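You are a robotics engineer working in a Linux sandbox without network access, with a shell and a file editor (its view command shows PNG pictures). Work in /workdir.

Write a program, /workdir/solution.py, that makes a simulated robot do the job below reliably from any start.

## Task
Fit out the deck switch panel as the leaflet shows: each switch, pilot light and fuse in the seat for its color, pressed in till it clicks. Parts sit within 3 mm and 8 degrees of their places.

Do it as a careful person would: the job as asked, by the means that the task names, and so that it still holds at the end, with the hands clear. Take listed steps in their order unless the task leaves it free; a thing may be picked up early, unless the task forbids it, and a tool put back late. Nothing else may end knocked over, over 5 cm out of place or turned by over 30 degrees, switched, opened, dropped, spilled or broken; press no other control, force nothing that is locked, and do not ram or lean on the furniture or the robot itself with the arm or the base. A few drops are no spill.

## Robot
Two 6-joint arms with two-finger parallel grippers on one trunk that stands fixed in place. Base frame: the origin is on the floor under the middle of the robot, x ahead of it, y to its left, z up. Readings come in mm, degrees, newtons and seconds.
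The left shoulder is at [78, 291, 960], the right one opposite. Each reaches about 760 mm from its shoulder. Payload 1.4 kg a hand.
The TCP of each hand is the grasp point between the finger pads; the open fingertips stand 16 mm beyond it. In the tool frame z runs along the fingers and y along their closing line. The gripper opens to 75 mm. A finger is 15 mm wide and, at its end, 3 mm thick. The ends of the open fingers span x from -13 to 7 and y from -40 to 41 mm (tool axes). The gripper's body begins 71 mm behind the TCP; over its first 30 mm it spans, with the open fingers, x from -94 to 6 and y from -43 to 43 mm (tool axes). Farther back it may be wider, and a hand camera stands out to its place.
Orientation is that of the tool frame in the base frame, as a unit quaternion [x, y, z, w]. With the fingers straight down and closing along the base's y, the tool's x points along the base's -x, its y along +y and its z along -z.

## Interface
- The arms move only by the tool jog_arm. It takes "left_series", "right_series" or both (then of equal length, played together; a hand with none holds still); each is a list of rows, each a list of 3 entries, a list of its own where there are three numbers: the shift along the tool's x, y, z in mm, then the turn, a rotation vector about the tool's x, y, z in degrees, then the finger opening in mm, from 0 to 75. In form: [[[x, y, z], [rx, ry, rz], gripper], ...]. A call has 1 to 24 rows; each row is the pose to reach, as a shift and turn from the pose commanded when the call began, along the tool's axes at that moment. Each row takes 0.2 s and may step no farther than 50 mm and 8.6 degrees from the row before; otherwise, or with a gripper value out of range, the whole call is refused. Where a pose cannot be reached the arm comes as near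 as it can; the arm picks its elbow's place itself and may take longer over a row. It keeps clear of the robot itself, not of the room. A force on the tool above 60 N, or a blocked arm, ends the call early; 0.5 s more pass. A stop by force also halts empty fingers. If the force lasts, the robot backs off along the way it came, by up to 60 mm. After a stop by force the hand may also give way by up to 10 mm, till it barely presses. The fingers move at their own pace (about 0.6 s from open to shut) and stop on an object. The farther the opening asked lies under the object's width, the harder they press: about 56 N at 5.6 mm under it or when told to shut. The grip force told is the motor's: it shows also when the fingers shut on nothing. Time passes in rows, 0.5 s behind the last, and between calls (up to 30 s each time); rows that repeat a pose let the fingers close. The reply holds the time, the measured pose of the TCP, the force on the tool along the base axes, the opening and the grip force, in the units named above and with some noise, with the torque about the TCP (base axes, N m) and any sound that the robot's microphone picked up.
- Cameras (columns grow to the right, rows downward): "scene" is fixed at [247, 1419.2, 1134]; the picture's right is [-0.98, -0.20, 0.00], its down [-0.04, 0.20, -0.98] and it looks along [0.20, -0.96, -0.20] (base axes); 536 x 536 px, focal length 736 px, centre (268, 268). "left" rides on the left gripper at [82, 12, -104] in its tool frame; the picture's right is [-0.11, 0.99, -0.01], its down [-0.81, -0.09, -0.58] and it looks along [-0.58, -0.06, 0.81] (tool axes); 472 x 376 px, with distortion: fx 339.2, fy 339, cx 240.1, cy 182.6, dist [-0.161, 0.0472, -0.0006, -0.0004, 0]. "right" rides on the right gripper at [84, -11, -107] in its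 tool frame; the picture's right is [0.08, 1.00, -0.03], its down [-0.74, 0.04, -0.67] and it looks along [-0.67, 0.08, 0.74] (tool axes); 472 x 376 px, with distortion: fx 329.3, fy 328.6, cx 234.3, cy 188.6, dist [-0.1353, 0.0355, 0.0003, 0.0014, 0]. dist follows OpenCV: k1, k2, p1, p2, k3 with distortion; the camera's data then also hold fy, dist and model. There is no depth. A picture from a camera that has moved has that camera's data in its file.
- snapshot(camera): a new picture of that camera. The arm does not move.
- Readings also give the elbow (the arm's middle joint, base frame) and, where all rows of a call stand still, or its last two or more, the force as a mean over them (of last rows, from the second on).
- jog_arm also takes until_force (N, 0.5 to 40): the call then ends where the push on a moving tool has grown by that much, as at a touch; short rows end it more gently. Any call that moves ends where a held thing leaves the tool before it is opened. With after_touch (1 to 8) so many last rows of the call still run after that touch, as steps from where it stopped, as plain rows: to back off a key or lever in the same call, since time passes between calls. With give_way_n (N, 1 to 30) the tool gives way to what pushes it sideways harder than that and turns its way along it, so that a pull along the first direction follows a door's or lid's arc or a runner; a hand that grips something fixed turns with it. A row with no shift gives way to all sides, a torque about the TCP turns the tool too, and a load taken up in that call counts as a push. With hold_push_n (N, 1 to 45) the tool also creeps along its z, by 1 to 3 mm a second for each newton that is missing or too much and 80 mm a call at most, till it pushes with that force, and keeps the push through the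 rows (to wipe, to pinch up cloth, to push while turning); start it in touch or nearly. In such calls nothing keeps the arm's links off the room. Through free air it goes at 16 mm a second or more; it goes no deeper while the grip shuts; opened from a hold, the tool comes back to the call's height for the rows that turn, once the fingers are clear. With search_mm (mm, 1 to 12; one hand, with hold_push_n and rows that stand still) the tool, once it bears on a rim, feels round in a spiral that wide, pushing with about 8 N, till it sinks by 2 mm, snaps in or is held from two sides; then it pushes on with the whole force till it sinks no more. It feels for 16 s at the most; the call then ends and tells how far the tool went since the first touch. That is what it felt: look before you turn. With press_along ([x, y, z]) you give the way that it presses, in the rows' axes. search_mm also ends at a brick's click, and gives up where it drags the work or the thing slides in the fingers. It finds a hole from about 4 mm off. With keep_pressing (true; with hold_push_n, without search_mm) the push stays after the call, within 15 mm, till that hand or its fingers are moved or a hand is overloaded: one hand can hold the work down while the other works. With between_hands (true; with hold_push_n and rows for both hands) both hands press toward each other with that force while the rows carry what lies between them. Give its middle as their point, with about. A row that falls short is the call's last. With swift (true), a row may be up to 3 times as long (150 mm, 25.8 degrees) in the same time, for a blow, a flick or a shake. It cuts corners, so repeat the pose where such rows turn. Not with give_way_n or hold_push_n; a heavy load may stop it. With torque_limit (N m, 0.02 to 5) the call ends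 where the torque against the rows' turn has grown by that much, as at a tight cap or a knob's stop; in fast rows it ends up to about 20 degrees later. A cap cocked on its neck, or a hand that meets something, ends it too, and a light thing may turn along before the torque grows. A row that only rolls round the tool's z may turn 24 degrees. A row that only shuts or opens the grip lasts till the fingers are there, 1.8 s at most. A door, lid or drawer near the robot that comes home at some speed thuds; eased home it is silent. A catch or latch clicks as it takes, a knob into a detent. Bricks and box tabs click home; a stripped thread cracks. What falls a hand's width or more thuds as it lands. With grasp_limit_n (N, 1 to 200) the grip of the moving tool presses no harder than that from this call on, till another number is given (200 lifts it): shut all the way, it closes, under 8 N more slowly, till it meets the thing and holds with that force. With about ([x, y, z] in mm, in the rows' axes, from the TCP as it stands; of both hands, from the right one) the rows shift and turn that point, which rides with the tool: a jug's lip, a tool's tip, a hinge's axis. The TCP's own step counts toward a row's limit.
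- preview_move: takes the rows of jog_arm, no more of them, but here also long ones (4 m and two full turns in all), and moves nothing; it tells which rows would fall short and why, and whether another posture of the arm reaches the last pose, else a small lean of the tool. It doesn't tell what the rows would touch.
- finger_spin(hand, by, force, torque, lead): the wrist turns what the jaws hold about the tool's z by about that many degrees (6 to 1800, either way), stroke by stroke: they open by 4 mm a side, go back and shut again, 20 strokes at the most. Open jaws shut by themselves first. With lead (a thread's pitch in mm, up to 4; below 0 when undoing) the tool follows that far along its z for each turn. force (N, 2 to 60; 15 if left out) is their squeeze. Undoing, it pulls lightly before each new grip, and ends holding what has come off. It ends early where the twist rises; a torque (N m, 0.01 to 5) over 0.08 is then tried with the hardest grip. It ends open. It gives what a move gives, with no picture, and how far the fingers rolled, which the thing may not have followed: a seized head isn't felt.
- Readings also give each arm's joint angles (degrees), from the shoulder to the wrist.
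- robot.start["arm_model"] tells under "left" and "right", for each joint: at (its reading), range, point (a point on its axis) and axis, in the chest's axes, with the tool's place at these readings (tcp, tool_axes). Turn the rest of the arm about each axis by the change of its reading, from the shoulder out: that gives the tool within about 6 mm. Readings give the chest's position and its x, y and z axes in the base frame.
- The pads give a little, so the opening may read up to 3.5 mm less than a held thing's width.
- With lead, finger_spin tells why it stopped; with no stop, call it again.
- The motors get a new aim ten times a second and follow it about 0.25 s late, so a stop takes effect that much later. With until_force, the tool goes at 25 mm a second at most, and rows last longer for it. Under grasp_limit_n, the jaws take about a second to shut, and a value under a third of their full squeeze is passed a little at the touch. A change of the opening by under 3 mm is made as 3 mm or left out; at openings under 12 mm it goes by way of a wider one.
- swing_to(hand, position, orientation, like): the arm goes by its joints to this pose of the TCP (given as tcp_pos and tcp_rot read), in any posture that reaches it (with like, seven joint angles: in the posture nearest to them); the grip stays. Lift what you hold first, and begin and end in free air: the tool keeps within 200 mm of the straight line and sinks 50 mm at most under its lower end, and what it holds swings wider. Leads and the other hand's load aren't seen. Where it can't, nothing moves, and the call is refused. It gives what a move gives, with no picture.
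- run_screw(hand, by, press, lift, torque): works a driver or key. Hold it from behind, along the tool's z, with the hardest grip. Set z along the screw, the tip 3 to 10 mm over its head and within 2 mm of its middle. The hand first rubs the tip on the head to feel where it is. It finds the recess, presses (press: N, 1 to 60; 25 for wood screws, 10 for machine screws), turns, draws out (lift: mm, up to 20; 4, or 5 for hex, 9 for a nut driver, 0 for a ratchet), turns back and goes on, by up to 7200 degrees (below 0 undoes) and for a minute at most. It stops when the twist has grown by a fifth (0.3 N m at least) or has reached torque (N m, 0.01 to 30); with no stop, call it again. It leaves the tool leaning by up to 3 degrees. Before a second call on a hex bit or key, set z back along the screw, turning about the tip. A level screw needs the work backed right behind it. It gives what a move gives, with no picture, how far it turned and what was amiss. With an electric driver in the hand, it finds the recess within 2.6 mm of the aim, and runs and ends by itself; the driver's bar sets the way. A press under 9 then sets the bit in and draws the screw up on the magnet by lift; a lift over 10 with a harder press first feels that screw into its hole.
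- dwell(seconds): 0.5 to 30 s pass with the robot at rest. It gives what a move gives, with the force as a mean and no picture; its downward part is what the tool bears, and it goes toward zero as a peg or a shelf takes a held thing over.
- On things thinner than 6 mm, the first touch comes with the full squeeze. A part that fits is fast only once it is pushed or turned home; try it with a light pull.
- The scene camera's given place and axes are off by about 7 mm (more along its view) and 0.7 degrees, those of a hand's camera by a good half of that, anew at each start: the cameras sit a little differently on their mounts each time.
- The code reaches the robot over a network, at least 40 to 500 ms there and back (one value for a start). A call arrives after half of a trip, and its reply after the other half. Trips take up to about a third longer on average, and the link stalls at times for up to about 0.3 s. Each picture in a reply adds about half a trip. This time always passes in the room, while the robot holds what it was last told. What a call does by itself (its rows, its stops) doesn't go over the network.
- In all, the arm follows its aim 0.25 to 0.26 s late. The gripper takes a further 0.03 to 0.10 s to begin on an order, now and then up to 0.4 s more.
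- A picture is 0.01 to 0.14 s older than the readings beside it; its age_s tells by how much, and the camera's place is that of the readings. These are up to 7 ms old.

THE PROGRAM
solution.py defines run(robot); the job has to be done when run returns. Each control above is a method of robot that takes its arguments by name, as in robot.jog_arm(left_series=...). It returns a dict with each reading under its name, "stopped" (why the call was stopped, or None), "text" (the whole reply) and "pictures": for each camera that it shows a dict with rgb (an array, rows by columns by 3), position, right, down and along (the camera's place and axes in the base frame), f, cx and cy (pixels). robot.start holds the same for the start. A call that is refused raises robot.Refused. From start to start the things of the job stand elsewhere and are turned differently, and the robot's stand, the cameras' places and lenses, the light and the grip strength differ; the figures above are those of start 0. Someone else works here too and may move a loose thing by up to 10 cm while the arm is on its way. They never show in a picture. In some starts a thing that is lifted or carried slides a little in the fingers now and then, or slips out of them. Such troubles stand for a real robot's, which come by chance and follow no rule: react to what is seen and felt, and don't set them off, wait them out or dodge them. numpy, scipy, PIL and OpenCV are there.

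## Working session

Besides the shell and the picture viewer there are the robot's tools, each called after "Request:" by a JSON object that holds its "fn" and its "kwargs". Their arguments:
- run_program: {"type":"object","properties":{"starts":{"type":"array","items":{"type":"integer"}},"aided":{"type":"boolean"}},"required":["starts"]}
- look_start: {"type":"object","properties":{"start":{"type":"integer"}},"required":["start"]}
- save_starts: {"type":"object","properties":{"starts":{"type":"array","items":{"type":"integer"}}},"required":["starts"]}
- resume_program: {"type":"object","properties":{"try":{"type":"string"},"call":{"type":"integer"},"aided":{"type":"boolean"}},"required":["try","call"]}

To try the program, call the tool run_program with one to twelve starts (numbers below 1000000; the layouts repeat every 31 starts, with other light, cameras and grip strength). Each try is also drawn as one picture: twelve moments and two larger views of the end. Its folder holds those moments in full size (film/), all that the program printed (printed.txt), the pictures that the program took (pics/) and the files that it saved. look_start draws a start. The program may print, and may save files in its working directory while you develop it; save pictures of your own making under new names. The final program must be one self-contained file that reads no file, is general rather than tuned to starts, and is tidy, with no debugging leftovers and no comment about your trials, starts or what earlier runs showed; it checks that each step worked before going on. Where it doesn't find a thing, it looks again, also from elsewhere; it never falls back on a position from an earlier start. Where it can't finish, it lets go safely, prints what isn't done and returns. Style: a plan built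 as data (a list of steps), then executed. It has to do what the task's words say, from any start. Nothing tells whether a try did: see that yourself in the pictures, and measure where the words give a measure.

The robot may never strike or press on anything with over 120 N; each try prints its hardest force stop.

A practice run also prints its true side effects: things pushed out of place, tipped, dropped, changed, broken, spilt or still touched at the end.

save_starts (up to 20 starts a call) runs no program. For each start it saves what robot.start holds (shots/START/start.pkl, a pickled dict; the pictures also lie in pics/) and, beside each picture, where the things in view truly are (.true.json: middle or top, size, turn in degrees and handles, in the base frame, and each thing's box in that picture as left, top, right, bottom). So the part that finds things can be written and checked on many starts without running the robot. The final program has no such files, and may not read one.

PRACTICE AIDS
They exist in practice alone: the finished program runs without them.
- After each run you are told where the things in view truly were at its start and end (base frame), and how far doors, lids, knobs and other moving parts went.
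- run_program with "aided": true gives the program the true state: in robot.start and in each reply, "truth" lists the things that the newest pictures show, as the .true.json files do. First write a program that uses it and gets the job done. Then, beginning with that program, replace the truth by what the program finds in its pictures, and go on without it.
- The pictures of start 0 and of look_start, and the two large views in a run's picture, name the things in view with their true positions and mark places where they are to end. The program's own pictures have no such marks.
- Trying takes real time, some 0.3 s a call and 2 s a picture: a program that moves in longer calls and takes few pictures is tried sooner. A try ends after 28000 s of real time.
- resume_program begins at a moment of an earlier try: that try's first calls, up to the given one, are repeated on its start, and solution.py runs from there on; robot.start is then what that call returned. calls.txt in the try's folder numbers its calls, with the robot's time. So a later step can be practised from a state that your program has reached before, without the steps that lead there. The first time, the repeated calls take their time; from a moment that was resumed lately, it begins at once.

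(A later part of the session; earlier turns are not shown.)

```bash
cd /workdir && cat src/f_parts.py src/i_cell.py
```

```text
# ---------------------------------------------------------------------------
# The parts, and finding them in pictures
# ---------------------------------------------------------------------------

@dataclass(eq=False)
class Kind:
    """A kind of part. Its z points out of the seat; its origin is where it bears on the seat."""
    name: str
    bodies: list    # solids and their finishes
    symmetry: int   # the least turn about z, in degrees, that is taken to change nothing
    grips: dict     # for setting it in: the hand's heading in degrees, and the width between the fingers
    tips: float     # how far over the origin the fingertips then stay
    wrap: float     # how far past its axis the middle of the pads then reaches
    waist: float    # the z at which it is taken when it has fallen over
    rise: float     # how far over the panel's face the seat lies
    travel: float   # how far over its place it waits to be pressed in
    rests: tuple    # how it may be put down: tilts about x (0) or y (1), in degrees
    falls: tuple    # how else it may land

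    def __post_init__(self):
        self.hull = Solid(np.vstack([solid.corners for solid, _ in self.bodies]))
        self.foot, self.top = self.hull.corners[:, 2].min(), self.hull.corners[:, 2].max()
        self.head = np.array([0.0, 0.0, self.top / 2])


def rocker_half(sign):
    profile = (0, 3.6), (0, 11.1), (15.1, 3.6), (15.1, 14.3)
    return Solid([(sign * x, y, z) for y in (-9.7, 9.7) for x, z in profile])


def blade(sign):
    return Solid(list(itertools.product((-0.6, 0.6), (4.4 * sign, 12.6 * sign), (-13.0, 0))))


FUSE = Kind("fuse", [(block(8.7, 28.8, 0, 21.0), "paint"), (blade(1), "tin"), (blade(-1), "tin")],
            symmetry=180, grips={0: 28.8}, tips=6.0, wrap=0.0, waist=10.5, rise=4.9, travel=5.3,
            rests=((1, 90),), falls=((0, 90), (1, 180), (1, 0)))
LIGHT = Kind("light", [(lathed((15, 3.4), (15, 10.4), (13.7, 12.35), (11.1, 13.5)), "paint"),
                       (lathed((16.8, 0), (16.8, 3.4)), "chrome"),
                       (lathed((10, 0), (10, -12.8), (7.8, -14)), "black")],
             symmetry=15, grips={0: 15.0}, tips=3.0, wrap=2.3, waist=4.0, rise=0.0, travel=0.6,
             rests=((1, 90),), falls=((1, 74), (1, 50), (1, 25), (1, 180), (1, 0)))
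SWITCH = Kind("switch", [(rocker_half(1), "paint"), (rocker_half(-1), "paint"),
                         (block(36.8, 24.8, 0, 3.6), "black"), (block(31.9, 20.1, -18.3, 0), "black")],
              symmetry=180, grips={0: 19.4, 90: 30.2}, tips=5.3, wrap=0.0, waist=1.8, rise=0.0, travel=1.3,
              rests=((1, 0), (0, 82.7), (1, 82.4)), falls=((1, 180),))

# What the leaflet shows: the kinds in the order in which they go in, and their colours from left to right
LEAFLET = {FUSE: ("blue", "red", "orange", "green", "yellow", "yellow"),
           LIGHT: ("green", "yellow", "green", "red", "yellow", "red"),
           SWITCH: ("black", "black", "white", "red", "white", "red")}


@dataclass(eq=False)
class Part:
    """A part, at its pose in the room or, while it is held, in the tool's frame."""
    kind: Kind
    colour: str
    scale: float
    pose: np.ndarray = None
    doubt: np.ndarray = None    # covariance of the pose, about the head
    sunk: bool = False          # its foot is in a hole
    column: int = None          # the seat that it stands in
    presses: int = 0
    home: bool = False          # it has clicked
    hue: float = None
    merit: float = 0.0          # how well it matched its last picture

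    @property
    def body(self):
        return self.pose @ sized(self.scale)

    @property
    def head(self):
        return moved(self.body, self.kind.head)

    @property
    def fallen(self):
        return self.pose[2, 2] < 0.95

    @property
    def cocked(self):
        return self.pose[2, 2] < 0.995

    def overlaps(self, other):
        return np.linalg.norm(self.head - other.head) < 22

    def resting(self, spot, attitude):
        """Its pose with the head over a spot on a floor, turned as `attitude` is."""
        body = attitude @ sized(self.scale)
        lowest = moved(body, self.kind.hull.corners)[:, 2].min()
        return shift(*(spot - np.r_[moved(body, self.kind.head)[:2], lowest])) @ attitude

    def layers(self, eye):
        """Its bodies in sight with their colours, the farthest from `eye` first."""
        def distance(body):
            heights = body[0].corners[:, 2]
            return abs(eye[2] - np.clip(eye[2], heights.min(), heights.max()))

        return [(solid, self.colour if finish == "paint" else finish)
                for solid, finish in sorted(self.kind.bodies, key=distance, reverse=True)
                if solid.middle[2] > 0 or not self.sunk]

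    def outline(self, eye):
        """The edges that show against something of another colour."""
        layers = self.layers(eye)
        from_eye = shift(*-eye)
        edges = [np.zeros((0, 9))]
        for solid, finish in layers:
            if finish == "chrome":
                continue
            rows = solid.outline(eye)
            for other, other_finish in layers:
                if other is not solid:
                    rays = rows[:, :3] - eye
                    lost = (other.hides(from_eye, 3 * rays, 0.2) if other_finish == finish
                            else other.hides(from_eye, rays, -0.1))
                    rows = rows[~lost]
            edges.append(rows)
        return np.vstack(edges)


def by_merit(parts):
    return sorted(parts, key=lambda part: -part.merit)


def spreads(*deviations):
    """A covariance from deviations in mm along, and in degrees about, the three axes."""
    return np.diag(np.r_[deviations[:3], DEG * np.array(deviations[3:])] ** 2)


def match_patches(view, part, body, reach):
    """How well the part's colours cover the picture's (0 to 1), and at which shift in pixels.

    `body` is its scaled pose in the camera's frame."""
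    middle = moved(body, [0, 0, (part.kind.foot + part.kind.top) / 2])
    half = int(27 * part.scale * view.lens[0] / max(middle[2], 40)) + 4
    centre = np.round(view.project(middle))
    patches, whole = {}, 0
    for solid, finish in part.layers(inverse(body)[:3, 3]):
        cover = view.cover(solid, body, centre - half, (2 * half + 1,) * 2)
        patches = {name: patch * (1 - cover) for name, patch in patches.items()}
        patches[finish] = patches.get(finish, 0) + cover
        whole = whole | cover
    around = cv2.dilate(whole, np.ones((half // 6 * 2 + 1,) * 2)) - patches.pop("chrome", 0) - patches.pop("tin", 0)
    patches.pop("white", None)

    def overlap(image, patch):
        corner = centre - half - reach
        window = cv2.warpAffine(image, np.c_[np.eye(2), -corner], (2 * (half + reach) + 1,) * 2)
        return cv2.matchTemplate(window, np.float32(patch), cv2.TM_CCORR)

    common = either = area = 1e-6
    for finish, patch in patches.items():
        both = overlap(view.mask(finish), patch)
        common, area = common + both, area + patch.sum()
        either = either + overlap(view.clear, patch) + overlap(view.mask(finish), around) - both
    scores = common / np.maximum(either, 0.7 * area + 1)
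    row, column = np.unravel_index(scores.argmax(), scores.shape)
    return scores[row, column], np.array([column, row]) - reach


def best_match(view, part, poses, reach):
    """The part at that one of the poses, slid level by up to `reach` mm, where its colours match best."""
    back = inverse(view.pose)
    bodies = [back @ pose @ sized(part.scale) for pose in poses]
    reach = int(reach * view.lens[0] / max(bodies[0][2, 3], 60)) + 1
    matches = [match_patches(view, part, body, reach) for body in bodies]
    best = int(np.argmax([score for score, _ in matches]))
    start, up = moved(bodies[best], part.kind.head), back[:3, 2]
    ray = view.rays(view.project(start) + matches[best][1])[0]
    body = shift(*(ray * (start @ up) / (ray @ up) - start)) @ bodies[best]
    return replace(part, pose=view.pose @ body @ sized(1 / part.scale), merit=match_patches(view, part, body, 1)[0])


def blobs(view, mask, height):
    """The middles of a mask's part-sized patches on a level, near the camera."""
    cell = 2.5
    xs, ys = (view.pose[axis, 3] + np.arange(-340, 341, cell) for axis in (0, 1))
    plan, seen = level_plan(view, mask, xs, ys, height)
    plan = np.float32(plan * seen)
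    plan = cv2.GaussianBlur(plan, (0, 0), 8 / cell) - cv2.GaussianBlur(plan, (0, 0), 24 / cell)
    return [(xs[i], ys[j]) for i, j in np.argwhere((plan > 0.15) & (plan == cv2.dilate(plan, np.ones((7, 7)))))]


def fit_part(view, part, frame=np.eye(4)):
    """The part with its edges fitted to the picture, and the share of them that was found.

    `frame` is where the frame of its pose lies in the room."""
    root = np.linalg.cholesky(part.doubt)
    into_camera, pivot = inverse(view.pose) @ frame, shift(*part.head)
    about_head = inverse(pivot) @ part.pose

    def place(values):
        return into_camera @ pivot @ motion(root @ values) @ about_head @ sized(part.scale)

    fit = fit_edges(view, place, np.ones(6), [(part.outline, view.light, reach, 0.5) for reach in (4, 2.5, 2)])
    if fit.doubt is None:
        return part, 0.0
    view.fits = getattr(view, "fits", []) + [fit]  # DEV
    pose = pivot @ motion(root @ fit.values) @ about_head
    return replace(part, pose=pose, doubt=root @ fit.doubt @ root.T), fit.share


def fit_merit(view, part, frame=np.eye(4)):
    """The part fitted to the picture, with a merit of up to 1 for its edges and 1 for its colours."""
    seen, share = fit_part(view, part, frame)
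    return replace(seen, merit=share + match_patches(view, seen, inverse(view.pose) @ frame @ seen.body, 1)[0])


def paint_seen(view, part):
    """The name and the hue of the colour that the picture shows on the part's painted bodies."""
    body, size = inverse(view.pose) @ part.body, view.gray.shape[::-1]
    painted = np.zeros(size[::-1], np.uint8)
    for solid, finish in replace(part, colour="paint").layers(inverse(body)[:3, 3]):
        painted[view.cover(solid, body, np.zeros(2), size) > 0] = finish == "paint"
    painted = cv2.erode(painted, np.ones((3, 3))) * view.clear > 0
    if painted.sum() < 20:
        return None, None
    hue, saturation, _ = cv2.cvtColor(np.median(view.rgb[painted], axis=0)[None, None], cv2.COLOR_RGB2HSV)[0, 0]
    if part.kind is SWITCH and saturation < 0.4:
        return "black" if view.mask("black")[painted].mean() > 0.5 else "white", None
    names = [name for name in LEAFLET[part.kind] if name in PAINTS]
    return min(names, key=lambda name: hue_gap(hue, PAINTS[name][0])), (hue + 60) % 360 - 60


# ---------------------------------------------------------------------------
# Looking the work over
# ---------------------------------------------------------------------------

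PANEL_GREY = np.array([0.975, 1.0, 1.025])
STOCK_SIDE = {FUSE: "right", LIGHT: "right", SWITCH: "left"}
# x, y (for the left arm; mirrored for the right), height over the table, lean
LOOKOUTS = ((340, 420, 180, 0), (470, 450, 160, 10), (560, 400, 140, 26), (470, 330, 160, 8),
            (570, 290, 140, 26), (470, 200, 160, 10), (340, 180, 180, 0), (340, 300, 180, 0))


def is_parked(arm):
    return np.linalg.norm(gap(arm.tool, arm.rest)[:3]) < 30


def park(arm):
    if not is_parked(arm):
        arm.swing(arm.q)
        arm.move(arm.rest, 35)


def tour(arm, panel, count=18):
    """Views of the panel from postures that differ as much as they can."""
    frame, poses = upright(*panel[:4]), []
    for x, y, z, yaw, lean in itertools.product((-140, -90, -40, 10), (-140, -70, 0, 70, 140), (50, 80),
                                                range(-75, 76, 25), (0, 15, 30, 42)):
        pose = frame @ shift(x, y, z) @ pointing(yaw * DEG, lean * DEG)
        sight = unit(moved(inverse(pose), frame[:3, 3]) - arm.camera[:3, 3])
        if sight @ [-0.45, 0, 0.893] > 0.96 and arm.spare(pose) > 12:
            poses.append(pose)
    postures = np.array([joint_angles(arm.hand, pose)[0] for pose in poses])
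    postures = (postures - postures.mean(axis=0)) / postures.std(axis=0)
    chosen = [np.linalg.norm(postures, axis=1).argmin()]
    while len(chosen) < count:
        chosen.append(np.linalg.norm(postures[:, None] - postures[chosen], axis=2).min(axis=1).argmax())
    return [poses[number] for number in chosen]


def find_panel(arm, guess):
    """Look, from one place after another, till all six columns of the panel are in the picture."""
    guess = np.array(guess, float)
    for x, y in ((0, 0), (10, 25), (-30, -25), (0, 70), (0, -70), (-60, 40), (-60, -40), (-20, 120), (-20, -120)):
        pose = shift(guess[0] - 70 + x, guess[1] + 25 * SIDE[arm.hand] + y, guess[2] + 115)
        arm.move(within_reach(arm, pose @ pointing(-10 * DEG * SIDE[arm.hand], 20 * DEG), 12))
        view = arm.look(5)
        fit, columns = search_panel(view, guess[2])
        trace("search", columns)  # DEV
        if columns == 6:
            return view, fit
        if fit:
            guess[:2] = (view.pose @ fit.pose)[:2, 3]
    raise Setback("the panel was not found")


def within_reach(arm, pose, spare=0.0):
    """The pose, drawn in toward the arm's foot, or out from it, as far as needed."""
    inward = unit((arm_foot(arm.hand) - moved(pose, -np.array(HAND))) * [1, 1, 0])
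    for distance in sorted(range(-90, 200, 3), key=abs):
        if arm.spare(shift(*distance * inward) @ pose) >= spare:
            return shift(*distance * inward) @ pose
    return pose


def measure_up(arms):
    """Find the panel, and calibrate both hands and their cameras on it and on their own fingers."""
    sightings, panel = [], None

    def learn(sighting, rounds):
        sightings.append(sighting)
        models, better_panel = calibrate(sightings, {each.hand: each.model for each in arms}, panel, rounds)
        for each in arms:
            each.model = models[each.hand]
        return better_panel

    for arm in arms:
        arm.swing(arm.model.readings_at(arm.rest))
    for arm in arms:
        view, fit = find_panel(arm, (555, 80, 785) if panel is None else panel[:3])
        if panel is None:
            pose = view.pose @ fit.pose
            panel = np.r_[pose[:3, 3], yaw_of(pose), np.linalg.norm(pose[:3, 0])]
        views, tints = [], []
        for pose in [None] + tour(arm, panel):
            if pose is not None:
                arm.move(pose, 35)
                rough = len(views) < 5
                view = arm.look(5 if rough else 3)
                fit = best_fit(fit_panel(view, Bench(panel).panel @ shift(*offset), (14, 10, 6, 4, 2, 2))
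                               for offset in itertools.product((-12, 0, 12) if rough else (0,), repeat=2))
            if fit.share > 0.75 and fit.matched > 80:
                views.append(view)
                tints.append(panel_tint(view, fit))
                panel = learn(Sighting(arm, view, fit), 2 if len(views) < 7 else 3)
        park(arm)
        if len(views) < 8:
            raise Setback("the panel was not seen well enough")
        arm.cast = arm.cast * np.median(tints, axis=0) / PANEL_GREY
        view, fit = fit_fingers(arm, views)
        trace("fingers %.2f" % fit.share, fit.values, len(views))  # DEV
        if fit.share > 0.85:
            panel = learn(FingerSighting(arm, view, fit), 6)
    trace("panel", panel, len(sightings), "stray", [np.std([x.stray(a.model, panel) for x in sightings if x.hand == a.hand], axis=0) for a in arms])  # DEV
    save_state(panel, arms)  # DEV
    return Bench(panel)


def parts_in(view, bench, kind):
    """The parts of a kind that a picture shows standing ready."""
    found, height = [], bench.tray[2, 3]
    for colour in dict.fromkeys(LEAFLET[kind]):
        sample_part = Part(kind, colour, bench.scale, doubt=spreads(5, 5, 1.5, 0.3, 0.3, 8), sunk=kind is not SWITCH)
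        finish, level = ("black", height - 5) if kind is SWITCH else (colour, height + kind.top / 2)
        for x, y in blobs(view, view.mask(finish), level):
            if bench.off_panel(x, y) < 12 or np.linalg.norm(view.pose[:3, 3] - [x, y, height]) > 400:
                continue
            poses = [upright(x, y, height, yaw * DEG) for yaw in range(0, kind.symmetry, 15)]
            rough = best_match(view, sample_part, poses, 12)
            if rough.merit < 0.55:
                continue
            part, share = max((fit_part(view, replace(rough, pose=rough.pose @ turn(2, angle * DEG)))
                               for angle in ((0,) if kind is LIGHT else (0, -12, 12))), key=lambda result: result[1])
            part.merit = share * match_patches(view, part, inverse(view.pose) @ part.body, 1)[0]
            name, part.hue = paint_seen(view, part)
            if share > 0.7 and part.merit > 0.5 and name == colour:
                found.append(part)
    return found


def share_out(parts, colours):
    """Give the parts the colours that are to be found, so that their hues fit best on the whole."""
    def misfit(part, colour):
        if part.hue is None or colour not in PAINTS:
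            return 0 if colour == part.colour else 9
        return min(hue_gap(part.hue, PAINTS[colour][0]) / PAINTS[colour][1], 3) ** 2

    misfits = np.reshape([misfit(part, colour) for part in parts for colour in colours], (len(parts), len(colours)))
    pairs = zip(*linear_sum_assignment(misfits - np.reshape([part.merit for part in parts], (-1, 1))))
    return [replace(parts[i], colour=colours[j]) for i, j in pairs if misfits[i, j] < 1]


def survey(arm, bench, kinds, round_number):
    """Look over an arm's side of the table, in each round from other places, and list the parts that stand there."""
    arm.grip, found, distinct = WIDE_OPEN, [], []
    aside = 30 * min(round_number, 1) * np.array([np.cos(2.4 * round_number), np.sin(2.4 * round_number)])
    for x, y, height, lean in LOOKOUTS:
        pose = shift(x + aside[0], y * SIDE[arm.hand] + aside[1], bench.table + height) @ pointing(0, lean * DEG)
        arm.move(within_reach(arm, pose, 8), 35)
        view = arm.look(3)
        for kind in kinds:
            found += parts_in(view, bench, kind)
    bench.parts = [part for part in bench.parts if part.kind not in kinds or part.column is not None or part.fallen]
    for part in by_merit(found):
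        if not any(part.overlaps(other) for other in bench.parts + distinct):
            hues = [other.hue for other in found if part.overlaps(other) and other.hue is not None]
            distinct.append(part if part.hue is None else replace(part, hue=np.median(hues)))
    for kind in kinds:
        bench.parts += share_out([part for part in distinct if part.kind is kind], bench.missing(kind))
        trace("  found", kind.name, len(distinct), [(p.colour, p.hue and round(p.hue), *p.pose[:2, 3].round(), round(float(p.merit), 2)) for p in bench.parts if p.kind is kind], "missing", bench.missing(kind))  # DEV
    bench.locate_tray()
```

```bash
cd /workdir && cat src/h_bench.py src/j_search.py
```

```text
# ---------------------------------------------------------------------------
# The work place, and routes for the parts across it
# ---------------------------------------------------------------------------

PAD = np.array([-1.5, 0.0, 10.0])
ROOM_TO_GRIP = 16.0
TIP_CLEARANCE = 1.5


@dataclass(eq=False)
class Place:
    """Where a part is or may be put: a seat of the panel (with its column), a hole of the tray, or an open spot."""
    pose: np.ndarray
    column: int = None
    hole: bool = False
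    steady: bool = True     # the part stays as it is put there


@dataclass(eq=False)
class Grasp:
    pose: np.ndarray    # the tool in the part's frame
    width: float
    lean: int
    sets_in: bool       # it leaves the part's foot free

    @property
    def cost(self):
        return ((self.lean - 18) / 15) ** 2 + 2 * abs(self.pose[2, 1])


@dataclass
class Leg:
    """One arm takes a part, with the tool at `grasp` in the part's frame, and puts it at `target`."""
    arm: Arm
    grasp: np.ndarray
    width: float
    target: Place
    cost: float


class Bench:
    def __init__(self, panel):
        self.frame, self.scale = upright(*panel[:4]), panel[4]
        self.panel = self.frame @ sized(self.scale)
        self.table = panel[2] - PANEL_HEIGHT * self.scale
        self.cruise = panel[2] + 80
        self.tray = self.panel @ shift(-50, -340, TRAY_HEIGHT - PANEL_HEIGHT)
        self.front = PANEL_FRONT    # how far toward the robot the table is known to reach, in the panel's frame
        self.parts = []
        self.decoys = []            # what has been looked into during a search
        self.last_seen = self.frame[:3, 3]

    def seat(self, kind, column):
        middle = self.scale * np.array([ROW[kind.name], COLUMNS[column], kind.rise])
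        return Place(self.frame @ shift(*middle), column, hole=True)

    def holes(self, kind):
        """The seats and the holes of the tray that take a kind of part."""
        in_tray = [upright(*moved(self.tray, hole), yaw_of(self.tray)) for hole in TRAY_HOLES.get(kind.name, ())]
        return [self.seat(kind, column) for column in range(6)] + [Place(pose, hole=True) for pose in in_tray]

    def add(self, part):
        """List a part that has been found, with the hole that it may stand in. Deep in a hole it can't be cocked."""
        part.sunk, part.column = False, None
        for hole in self.holes(part.kind):
            x, y, z = gap(hole.pose, part.pose)[:3]
            if part.pose[2, 2] > 0.8 and np.hypot(x, y) < 7 and z < -part.kind.foot * part.scale - 3:
                part.sunk, part.column = True, hole.column
                if z < 4:
                    part.pose = upright(*part.head - part.scale * part.kind.head, yaw_of(part.pose))
        self.parts.append(part)

    def lose(self, part):
        self.parts.remove(part)
        self.last_seen = part.head

    def seated(self):
        return {(part.kind.name, part.column): part for part in self.parts if part.column is not None}

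    def is_proud(self, part):
        """Whether a part stands higher in its seat than one that waits to be pressed in."""
        return gap(self.seat(part.kind, part.column).pose, part.pose)[2] > part.kind.travel + 2.5

    def missing(self, kind):
        """The colours of the parts of a kind whose places are not known."""
        known = Counter(part.colour for part in self.parts if part.kind is kind)
        return list((Counter(LEAFLET[kind]) - known).elements())

    def locate_tray(self):
        """Lay the tray's holes under the parts that stand in it."""
        parts = [part for part in self.parts if part.sunk and part.column is None]

        def misfit(tray):
            misses = [np.linalg.norm(moved(tray, TRAY_HOLES[part.kind.name]) - part.pose[:3, 3], axis=1)
                      for part in parts]
            return sum(min(*miss, 20) for miss in misses) + 0.03 * travel(self.tray, tray)

        self.tray = min((upright(*part.pose[:2, 3], self.tray[2, 3], yaw * DEG) @ sized(self.scale) @ shift(*-hole)
                         for part in parts[:3] for hole in TRAY_HOLES[part.kind.name] for yaw in range(-60, 61)),
                        key=misfit, default=self.tray)

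    def off_panel(self, x, y):
        """How far a spot lies outside the panel's outline."""
        x, y, _ = moved(inverse(self.panel), [x, y, 0])
        return self.scale * max(PANEL_FRONT - x, x - PANEL_BACK, abs(y) - PANEL_HALF)

    def off_tray(self, x, y):
        x, y, _ = moved(inverse(self.tray), [x, y, 0])
        return self.scale * max(abs(x) - TRAY_LENGTH / 2, abs(y) - TRAY_WIDTH / 2)

    def is_on_site(self, x, y):
        """Whether a spot lies near where a part was lost, or on the table short of what stands behind the panel."""
        return (np.hypot(*self.last_seen[:2] - [x, y]) < 125
                or self.front - 90 < moved(inverse(self.frame), [x, y, 0])[0] < PANEL_BACK + 40)

    def floor(self, x, y):
        """The point at a spot on which a thing would lie."""
        if self.off_panel(x, y) < 0:
            return np.array([x, y, self.panel[2, 3]])
        return np.array([x, y, self.tray[2, 3] if self.off_tray(x, y) < 0 else self.table])

    def levels(self, x, y):
        """The heights on which a thing near a spot may lie."""
        return {self.floor(x + dx, y + dy)[2] for dx, dy in itertools.product((-12, 12), repeat=2)}

    def screens(self, view, before=None):
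        """The parts as screens for a picture: all, or those that are nearer than the part `before`."""
        back = inverse(view.pose)

        def distance(part):
            return np.linalg.norm(moved(back, part.head)) if part else np.inf

        return [(part.kind.hull, back @ part.body, 1.5 if before else 3.0)
                for part in self.parts if distance(part) < distance(before)]

    def hole_mask(self, view):
        """The pixels of the dark seats and holes."""
        places = [(SEAT_PATCH[kind], self.panel @ shift(ROW[kind], y)) for kind in ROW for y in COLUMNS]
        places += [(SEAT_PATCH["light"], self.tray @ shift(*hole)) for hole in TRAY_HOLES["light"]]
        places = [(patch, inverse(view.pose) @ pose) for patch, pose in places]
        covers = [view.cover(patch, pose, np.zeros(2), view.gray.shape[::-1])
                  for patch, pose in places if pose[2, 3] > 60]
        return cv2.dilate(sum(covers, np.zeros_like(view.gray)), np.ones((7, 7))) > 0

    def is_clear(self, skin, tool, taken=None, leeway=0.0):
        """Whether a hand with this skin keeps off the table, the panel, the tray and all parts but `taken`."""
        points = moved(tool, skin)
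        margins = np.clip(0.04 * np.linalg.norm(skin - PAD, axis=1) - 1, 0, 4)
        if (points[:, 2] < self.table + margins).any():
            return False
        low = points[:, 2] < self.panel[2, 3] + 45
        obstacles = [(PANEL_BOX, self.panel, 0.0), (PANEL_FOOT, self.panel, 0.0), (TRAY, self.tray, 0.0)]
        obstacles += [(part.kind.hull, part.body, 1.5) for part in self.parts
                      if part is not taken and np.linalg.norm(points - part.head, axis=1).min() < 45]
        for solid, pose, least in obstacles:
            distances = (moved(inverse(pose), points[low]) @ solid.planes[:, :3].T + solid.planes[:, 3]).max(axis=1)
            if (distances < np.maximum(margins[low], least) + leeway).any():
                return False
        return True

    def free_spots(self, taken, count=8):
        """Spots of bare table, no nearer to its edge than the parts stood at first."""
        def room(spot):
            others = [np.hypot(*(part.head - spot)[:2]) for part in self.parts if part is not taken]
            return min(self.off_panel(*spot[:2]) + 5, self.off_tray(*spot[:2]) + 15, 110, *others)

        grid = itertools.product(np.arange(self.front, 0, 20), range(-500, 501, 20), [-PANEL_HEIGHT * self.scale])
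        spots = [spot for spot in moved(self.frame, list(grid)) if abs(spot[1]) < 400 and room(spot) > 50]
        chosen = []
        for spot in sorted(spots, key=lambda spot: 0.3 * spot[0] - room(spot)):
            if all(np.linalg.norm(spot - other) > 70 for other in chosen):
                chosen.append(spot)
        return chosen[:count]

    def open_places(self, part, attitudes, steady=True):
        return [Place(part.resting(spot, turn(2, yaw * DEG) @ attitude), steady=steady)
                for spot, attitude, yaw in itertools.product(self.free_spots(part), attitudes, range(0, 360, 30))]

    def stops(self, part):
        """Where a part may be put down on its way: loosely in a seat of another colour, or on the table."""
        kind = part.kind
        seats = [self.seat(kind, column) for column, colour in enumerate(LEAFLET[kind])
                 if kind is not SWITCH and colour != part.colour and (kind.name, column) not in self.seated()]
        attitudes = [turn(axis, tilt * DEG) for axis, tilt in kind.rests if part.fallen or not tilt]
        return seats + self.open_places(part, attitudes)


def levelled(tool):
    """The tool turned about its pads till it closes level. In closing, the fingers turn a part into line with them."""
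    return shift(*moved(tool, PAD)) @ pointing(yaw_of(tool), np.arctan2(-tool[2, 0], -tool[2, 2])) @ shift(*-PAD)


def setting_grasps(part):
    """Grasps on a part's head. On a part that lies, the fingertips stay off the floor."""
    for (heading, width), lean in itertools.product(part.kind.grips.items(), range(8, 57, 2)):
        tool, about = pointing(0, lean * DEG), turn(2, heading * DEG)
        tips, ahead = moved(tool, FINGER_TIP.corners), part.kind.wrap - moved(tool, PAD)[0]
        if part.fallen:
            flank = part.scale * (part.kind.hull.corners @ about[:3, 0]).max()
            ahead = min(ahead, flank - TIP_CLEARANCE - tips[:, 0].max())
        pose = about @ shift(ahead, 0, part.kind.tips * part.scale - tips[:, 2].min()) @ tool
        yield Grasp(pose, width * part.scale, lean, True)


def fetching_grasps(part):
    """Grasps across a fallen part, as it lies."""
    corners, waist = moved(part.body, part.kind.hull.corners), moved(part.body, part.kind.waist * UP)
    for axis, sense, lean in itertools.product(part.pose[:3, :3].T, (1, -1), range(-36, 55, 6)):
        if abs(axis[2]) < 0.6:
            x, y, z = sense * axis
            tool = turn(2, np.arctan2(-x, y)) @ turn(0, np.arcsin(z)) @ pointing(0, lean * DEG)
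            span = (corners - waist) @ axis
            tool[:3, 3] = waist + axis * (span.min() + span.max()) / 2 - moved(tool, PAD)
            tips = moved(levelled(tool), FINGER_TIP.corners)
            tool[2, 3] += max(corners[:, 2].min() + TIP_CLEARANCE - tips[:, 2].min(), 0)
            yield Grasp(inverse(part.pose) @ tool, np.ptp(span), lean, False)


def route_cost(legs):
    return sum(leg.cost for leg in legs)


class Router:
    """Finds the way of a part to its seat. Where no arm has both in reach with one grasp, it is put down between.

    A rough router also allows grasps that meet the part askew."""

    def __init__(self, bench, arms, part, rough=False):
        self.bench, self.arms, self.part = bench, arms, part
        under_floor = bench.floor(*part.head[:2])[2] - moved(part.body, part.kind.hull.corners)[:, 2].min()
        self.start = Place(shift(z=np.clip(under_floor, 0, 3) * part.fallen) @ part.pose)
        self.grasps = [*setting_grasps(part), *(fetching_grasps(part) if part.fallen else ())]
        self.most_roll = 0.55 if rough else 0.18
        skews = (-20, 0, 20) if rough and not part.fallen else (0,)
        self.twists = np.array([turn(2, (angle + skew) * DEG)
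                                for angle in range(0, 360, part.kind.symmetry) for skew in skews])
        self.skins = {(arm, width): arm.skin(width + ROOM_TO_GRIP)
                      for arm in arms for width in {grasp.width for grasp in self.grasps}}
        self.known = {}

    def hold(self, place, arm, grasp):
        """The easiest way round for an arm to have a grasp at a place: its cost and the part's twist."""
        options = []
        for twist, tool in zip(self.twists, place.pose @ self.twists @ grasp.pose):
            roll = abs(tool[2, 1])
            if roll < self.most_roll and tool[2, 2] < -0.5:
                tool = levelled(tool)
                if (spare := arm.spare(shift(z=18) @ tool)) >= 0:
                    wrist = joint_angles(arm.hand, tool)[0][5]
                    options.append((12 / (spare + 6) + wrist**2 / 2 + 5 * roll, twist, tool))
        leeway = 0 if place is self.start or place.hole else 10
        for cost, twist, tool in sorted(options, key=lambda option: option[0]):
            if self.bench.is_clear(self.skins[arm, grasp.width], tool, self.part, leeway):
                return cost, twist
        return None

    def holds(self, place):
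        if place not in self.known:
            self.known[place] = {(arm, grasp): hold for arm, grasp in itertools.product(self.arms, self.grasps)
                                 if (grasp.sets_in or not place.hole) and (hold := self.hold(place, arm, grasp))}
        return self.known[place]

    def leg(self, source, target):
        takes, puts = self.holds(source), self.holds(target)

        def cost(way):
            return 4 + takes[way][0] + puts[way][0] + way[1].cost

        way = min((way for way in takes if way in puts), key=cost, default=None)
        if way is None:
            return None
        (arm, grasp), take, put = way, takes[way][1], puts[way][1]
        return Leg(arm, take @ grasp.pose, grasp.width, replace(target, pose=target.pose @ put @ take.T), cost(way))

    def cheapest(self, source, onward):
        """The cheapest route from a place, given the routes onward from others."""
        routes = [[leg, *rest] for target, rest in onward.items() if (leg := self.leg(source, target))]
        return min(routes, key=route_cost, default=None)

    def route(self, goal):
        """The cheapest list of legs to the goal, worked out backward from it."""
        onward, stops = {goal: []}, self.bench.stops(self.part)
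        best = self.cheapest(self.start, onward)
        for count in range(2, 6):
            if best and (route_cost(best) < 5 * count or len(best) < count - 1):
                break
            onward.update({stop: legs for stop in stops if (legs := self.cheapest(stop, onward))})
            best = self.cheapest(self.start, onward)
        return best

    def way_out(self):
        """A leg that takes an awkward part to an open spot. One that has fallen is set down aslant, to tip over."""
        pose = self.part.pose
        tipped = [pose @ turn(axis, angle * DEG)
                  for axis in range(3) for angle in (-65, 65) if abs(pose[2, axis]) < 0.6]
        places = self.bench.open_places(self.part, tipped if self.part.fallen else [pose], steady=False)
        return self.cheapest(self.start, dict.fromkeys(places, ()))


# ---------------------------------------------------------------------------
# Searching for a part that has been moved or has fallen
# ---------------------------------------------------------------------------

SIGHT = np.array([-0.47, 0.0, 0.88])    # the middle of a hand camera's free view, in the tool's axes
SIDES = (-40, 0, 40)                    # the headings from which a part is made out, in degrees
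STANCES = (np.eye(4), shift(z=6) @ turn(0, 25 * DEG), shift(z=9) @ turn(1, 16 * DEG))   # of a part in a hole
UNSURE = spreads(3, 3, 2, 5, 5, 7)


def vantage(arm, bench, spot, aside):
    """A pose from which the camera sees a spot, heading `aside` degrees off the arm's own line; or None."""
    toward = spot - arm_foot(arm.hand)
    for lean in range(0, 33, 8):
        tool = shift(z=bench.cruise - 15) @ pointing(np.arctan2(toward[1], toward[0]) + aside * DEG, lean * DEG)
        eye, sight = moved(tool, arm.camera[:3, 3]), tool[:3, :3] @ SIGHT
        pose = shift(*(spot - eye - sight * (spot[2] - eye[2]) / sight[2])) @ tool
        if arm.spare(pose) > 3:
            return pose
    return None


def look_at(arm, bench, spot, asides):
    """Pictures of a spot from several sides, in which all that is known is screened off."""
    arm.grip = WIDE_OPEN
    for pose in (vantage(arm, bench, spot, aside) for aside in asides):
        if pose is not None:
            arm.move(pose, 30)
            view = arm.look(3)
            view.screens += bench.screens(view)
            yield view


def lies(bench, part, floor):
    """The ways in which a part may have come to rest on a floor, in groups of like headings."""
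    kind = part.kind
    poses = [(part.resting(floor, turn(axis, tilt * DEG)), False) for axis, tilt in kind.rests + kind.falls]
    poses += [(hole.pose @ stance, True) for hole in bench.holes(kind) if np.hypot(*(hole.pose[:2, 3] - floor[:2])) < 25
              for stance in STANCES]
    for pose, sunk in poses:
        pivot = shift(*replace(part, pose=pose).head)
        yaws = np.arange(0, kind.symmetry if abs(pose[2, 2]) > 0.99 else 360, 15) * DEG
        for group in np.array_split(yaws, (len(yaws) + 2) // 3):
            yield replace(part, sunk=sunk), [pivot @ turn(2, yaw) @ inverse(pivot) @ pose for yaw in group]


def guesses_at(view, bench, part, x, y):
    """The part's likely poses near a spot, the best first."""
    return by_merit(best_match(view, *lie, 24)
                    for level in bench.levels(x, y) for lie in lies(bench, part, np.array([x, y, level])))


def glimpses(view, bench, part):
    """The part at the poses at which the picture may show it, the best first."""
    mask = view.mask(part.colour) if part.colour in PAINTS else 0
    if part.kind is not FUSE:
        mask = np.float32(np.maximum(mask, view.mask("black") * ~bench.hole_mask(view)))
    spots = [(x, y) for level in (bench.table, bench.tray[2, 3], bench.panel[2, 3])
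             for x, y in blobs(view, mask, level + 8)
             if level in bench.levels(x, y) and bench.is_on_site(x, y)
             and np.linalg.norm(view.pose[:3, 3] - [x, y, level]) < 360]
    fits = [fit_merit(view, guess)
            for spot in spots for guess in guesses_at(view, bench, part, *spot)[:3] if guess.merit > 0.4]
    return [replace(fit, doubt=part.doubt) for fit in by_merit(fits) if fit.merit > 1.2]


def fit_all(views, part):
    """The part fitted to several pictures, with its mean merit in them."""
    loose = part.doubt
    for _ in range(2):
        part, merits = replace(part, doubt=loose), []
        for view in views:
            part = fit_merit(view, replace(part, doubt=part.doubt + spreads(0.6, 0.6, 0.3, 0.2, 0.2, 0.3)))
            merits.append(part.merit)
    return replace(part, merit=np.mean(merits))


def make_out(views, bench, glimpse):
    """The part that pictures from several sides show where it was glimpsed, or None."""
    fits = [fit_all(views[number:] + views[:number], guess) for number, view in enumerate(views)
            for guess in guesses_at(view, bench, glimpse, *glimpse.head[:2])[:10]]
    part = max(fits, key=lambda fit: fit.merit, default=glimpse)
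    trace("  glimpse", glimpse.colour, glimpse.head, round(float(glimpse.merit), 2), len(views), [(round(float(f.merit), 2), *f.head.round(), *(np.arcsin(f.pose[2, :3].clip(-1, 1)) / DEG).round(), f.sunk) for f in sorted(fits, key=lambda f: -f.merit)[:2]])  # DEV
    paints = [paint for paint in (paint_seen(view, part) for view in views) if paint[0]]
    if part.merit < 1.6 - 0.12 * len(views):
        return None
    colour = Counter(name for name, _ in paints).most_common(1)[0][0] if paints else part.colour
    hues = [hue for name, hue in paints if name == colour and hue is not None]
    return replace(part, colour=colour, hue=np.median(hues) if hues else None)


def look_again(arm, bench, part):
    """Make out anew how a listed part stands."""
    others = copy(bench)
    others.parts = [other for other in bench.parts if other is not part]
    if found := make_out(list(look_at(arm, others, part.head, SIDES)), others, replace(part, doubt=UNSURE)):
        bench.parts.remove(part)
        bench.add(replace(found, colour=part.colour))


def search_at(arm, bench, spot, aside, kind):
    """Look round a spot for the missing parts of a kind, and list those that are made out."""
    for view, colour in itertools.product(look_at(arm, bench, spot, [aside]), dict.fromkeys(bench.missing(kind))):
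        for glimpse in glimpses(view, bench, Part(kind, colour, bench.scale, doubt=UNSURE))[:7]:
            if colour in bench.missing(kind) and not any(glimpse.overlaps(other) for other in bench.decoys):
                part = make_out(list(look_at(arm, bench, glimpse.head, SIDES)), bench, glimpse)
                for found in share_out([part] if part else [], bench.missing(kind)):
                    bench.add(found)
                bench.decoys.append(glimpse)
```

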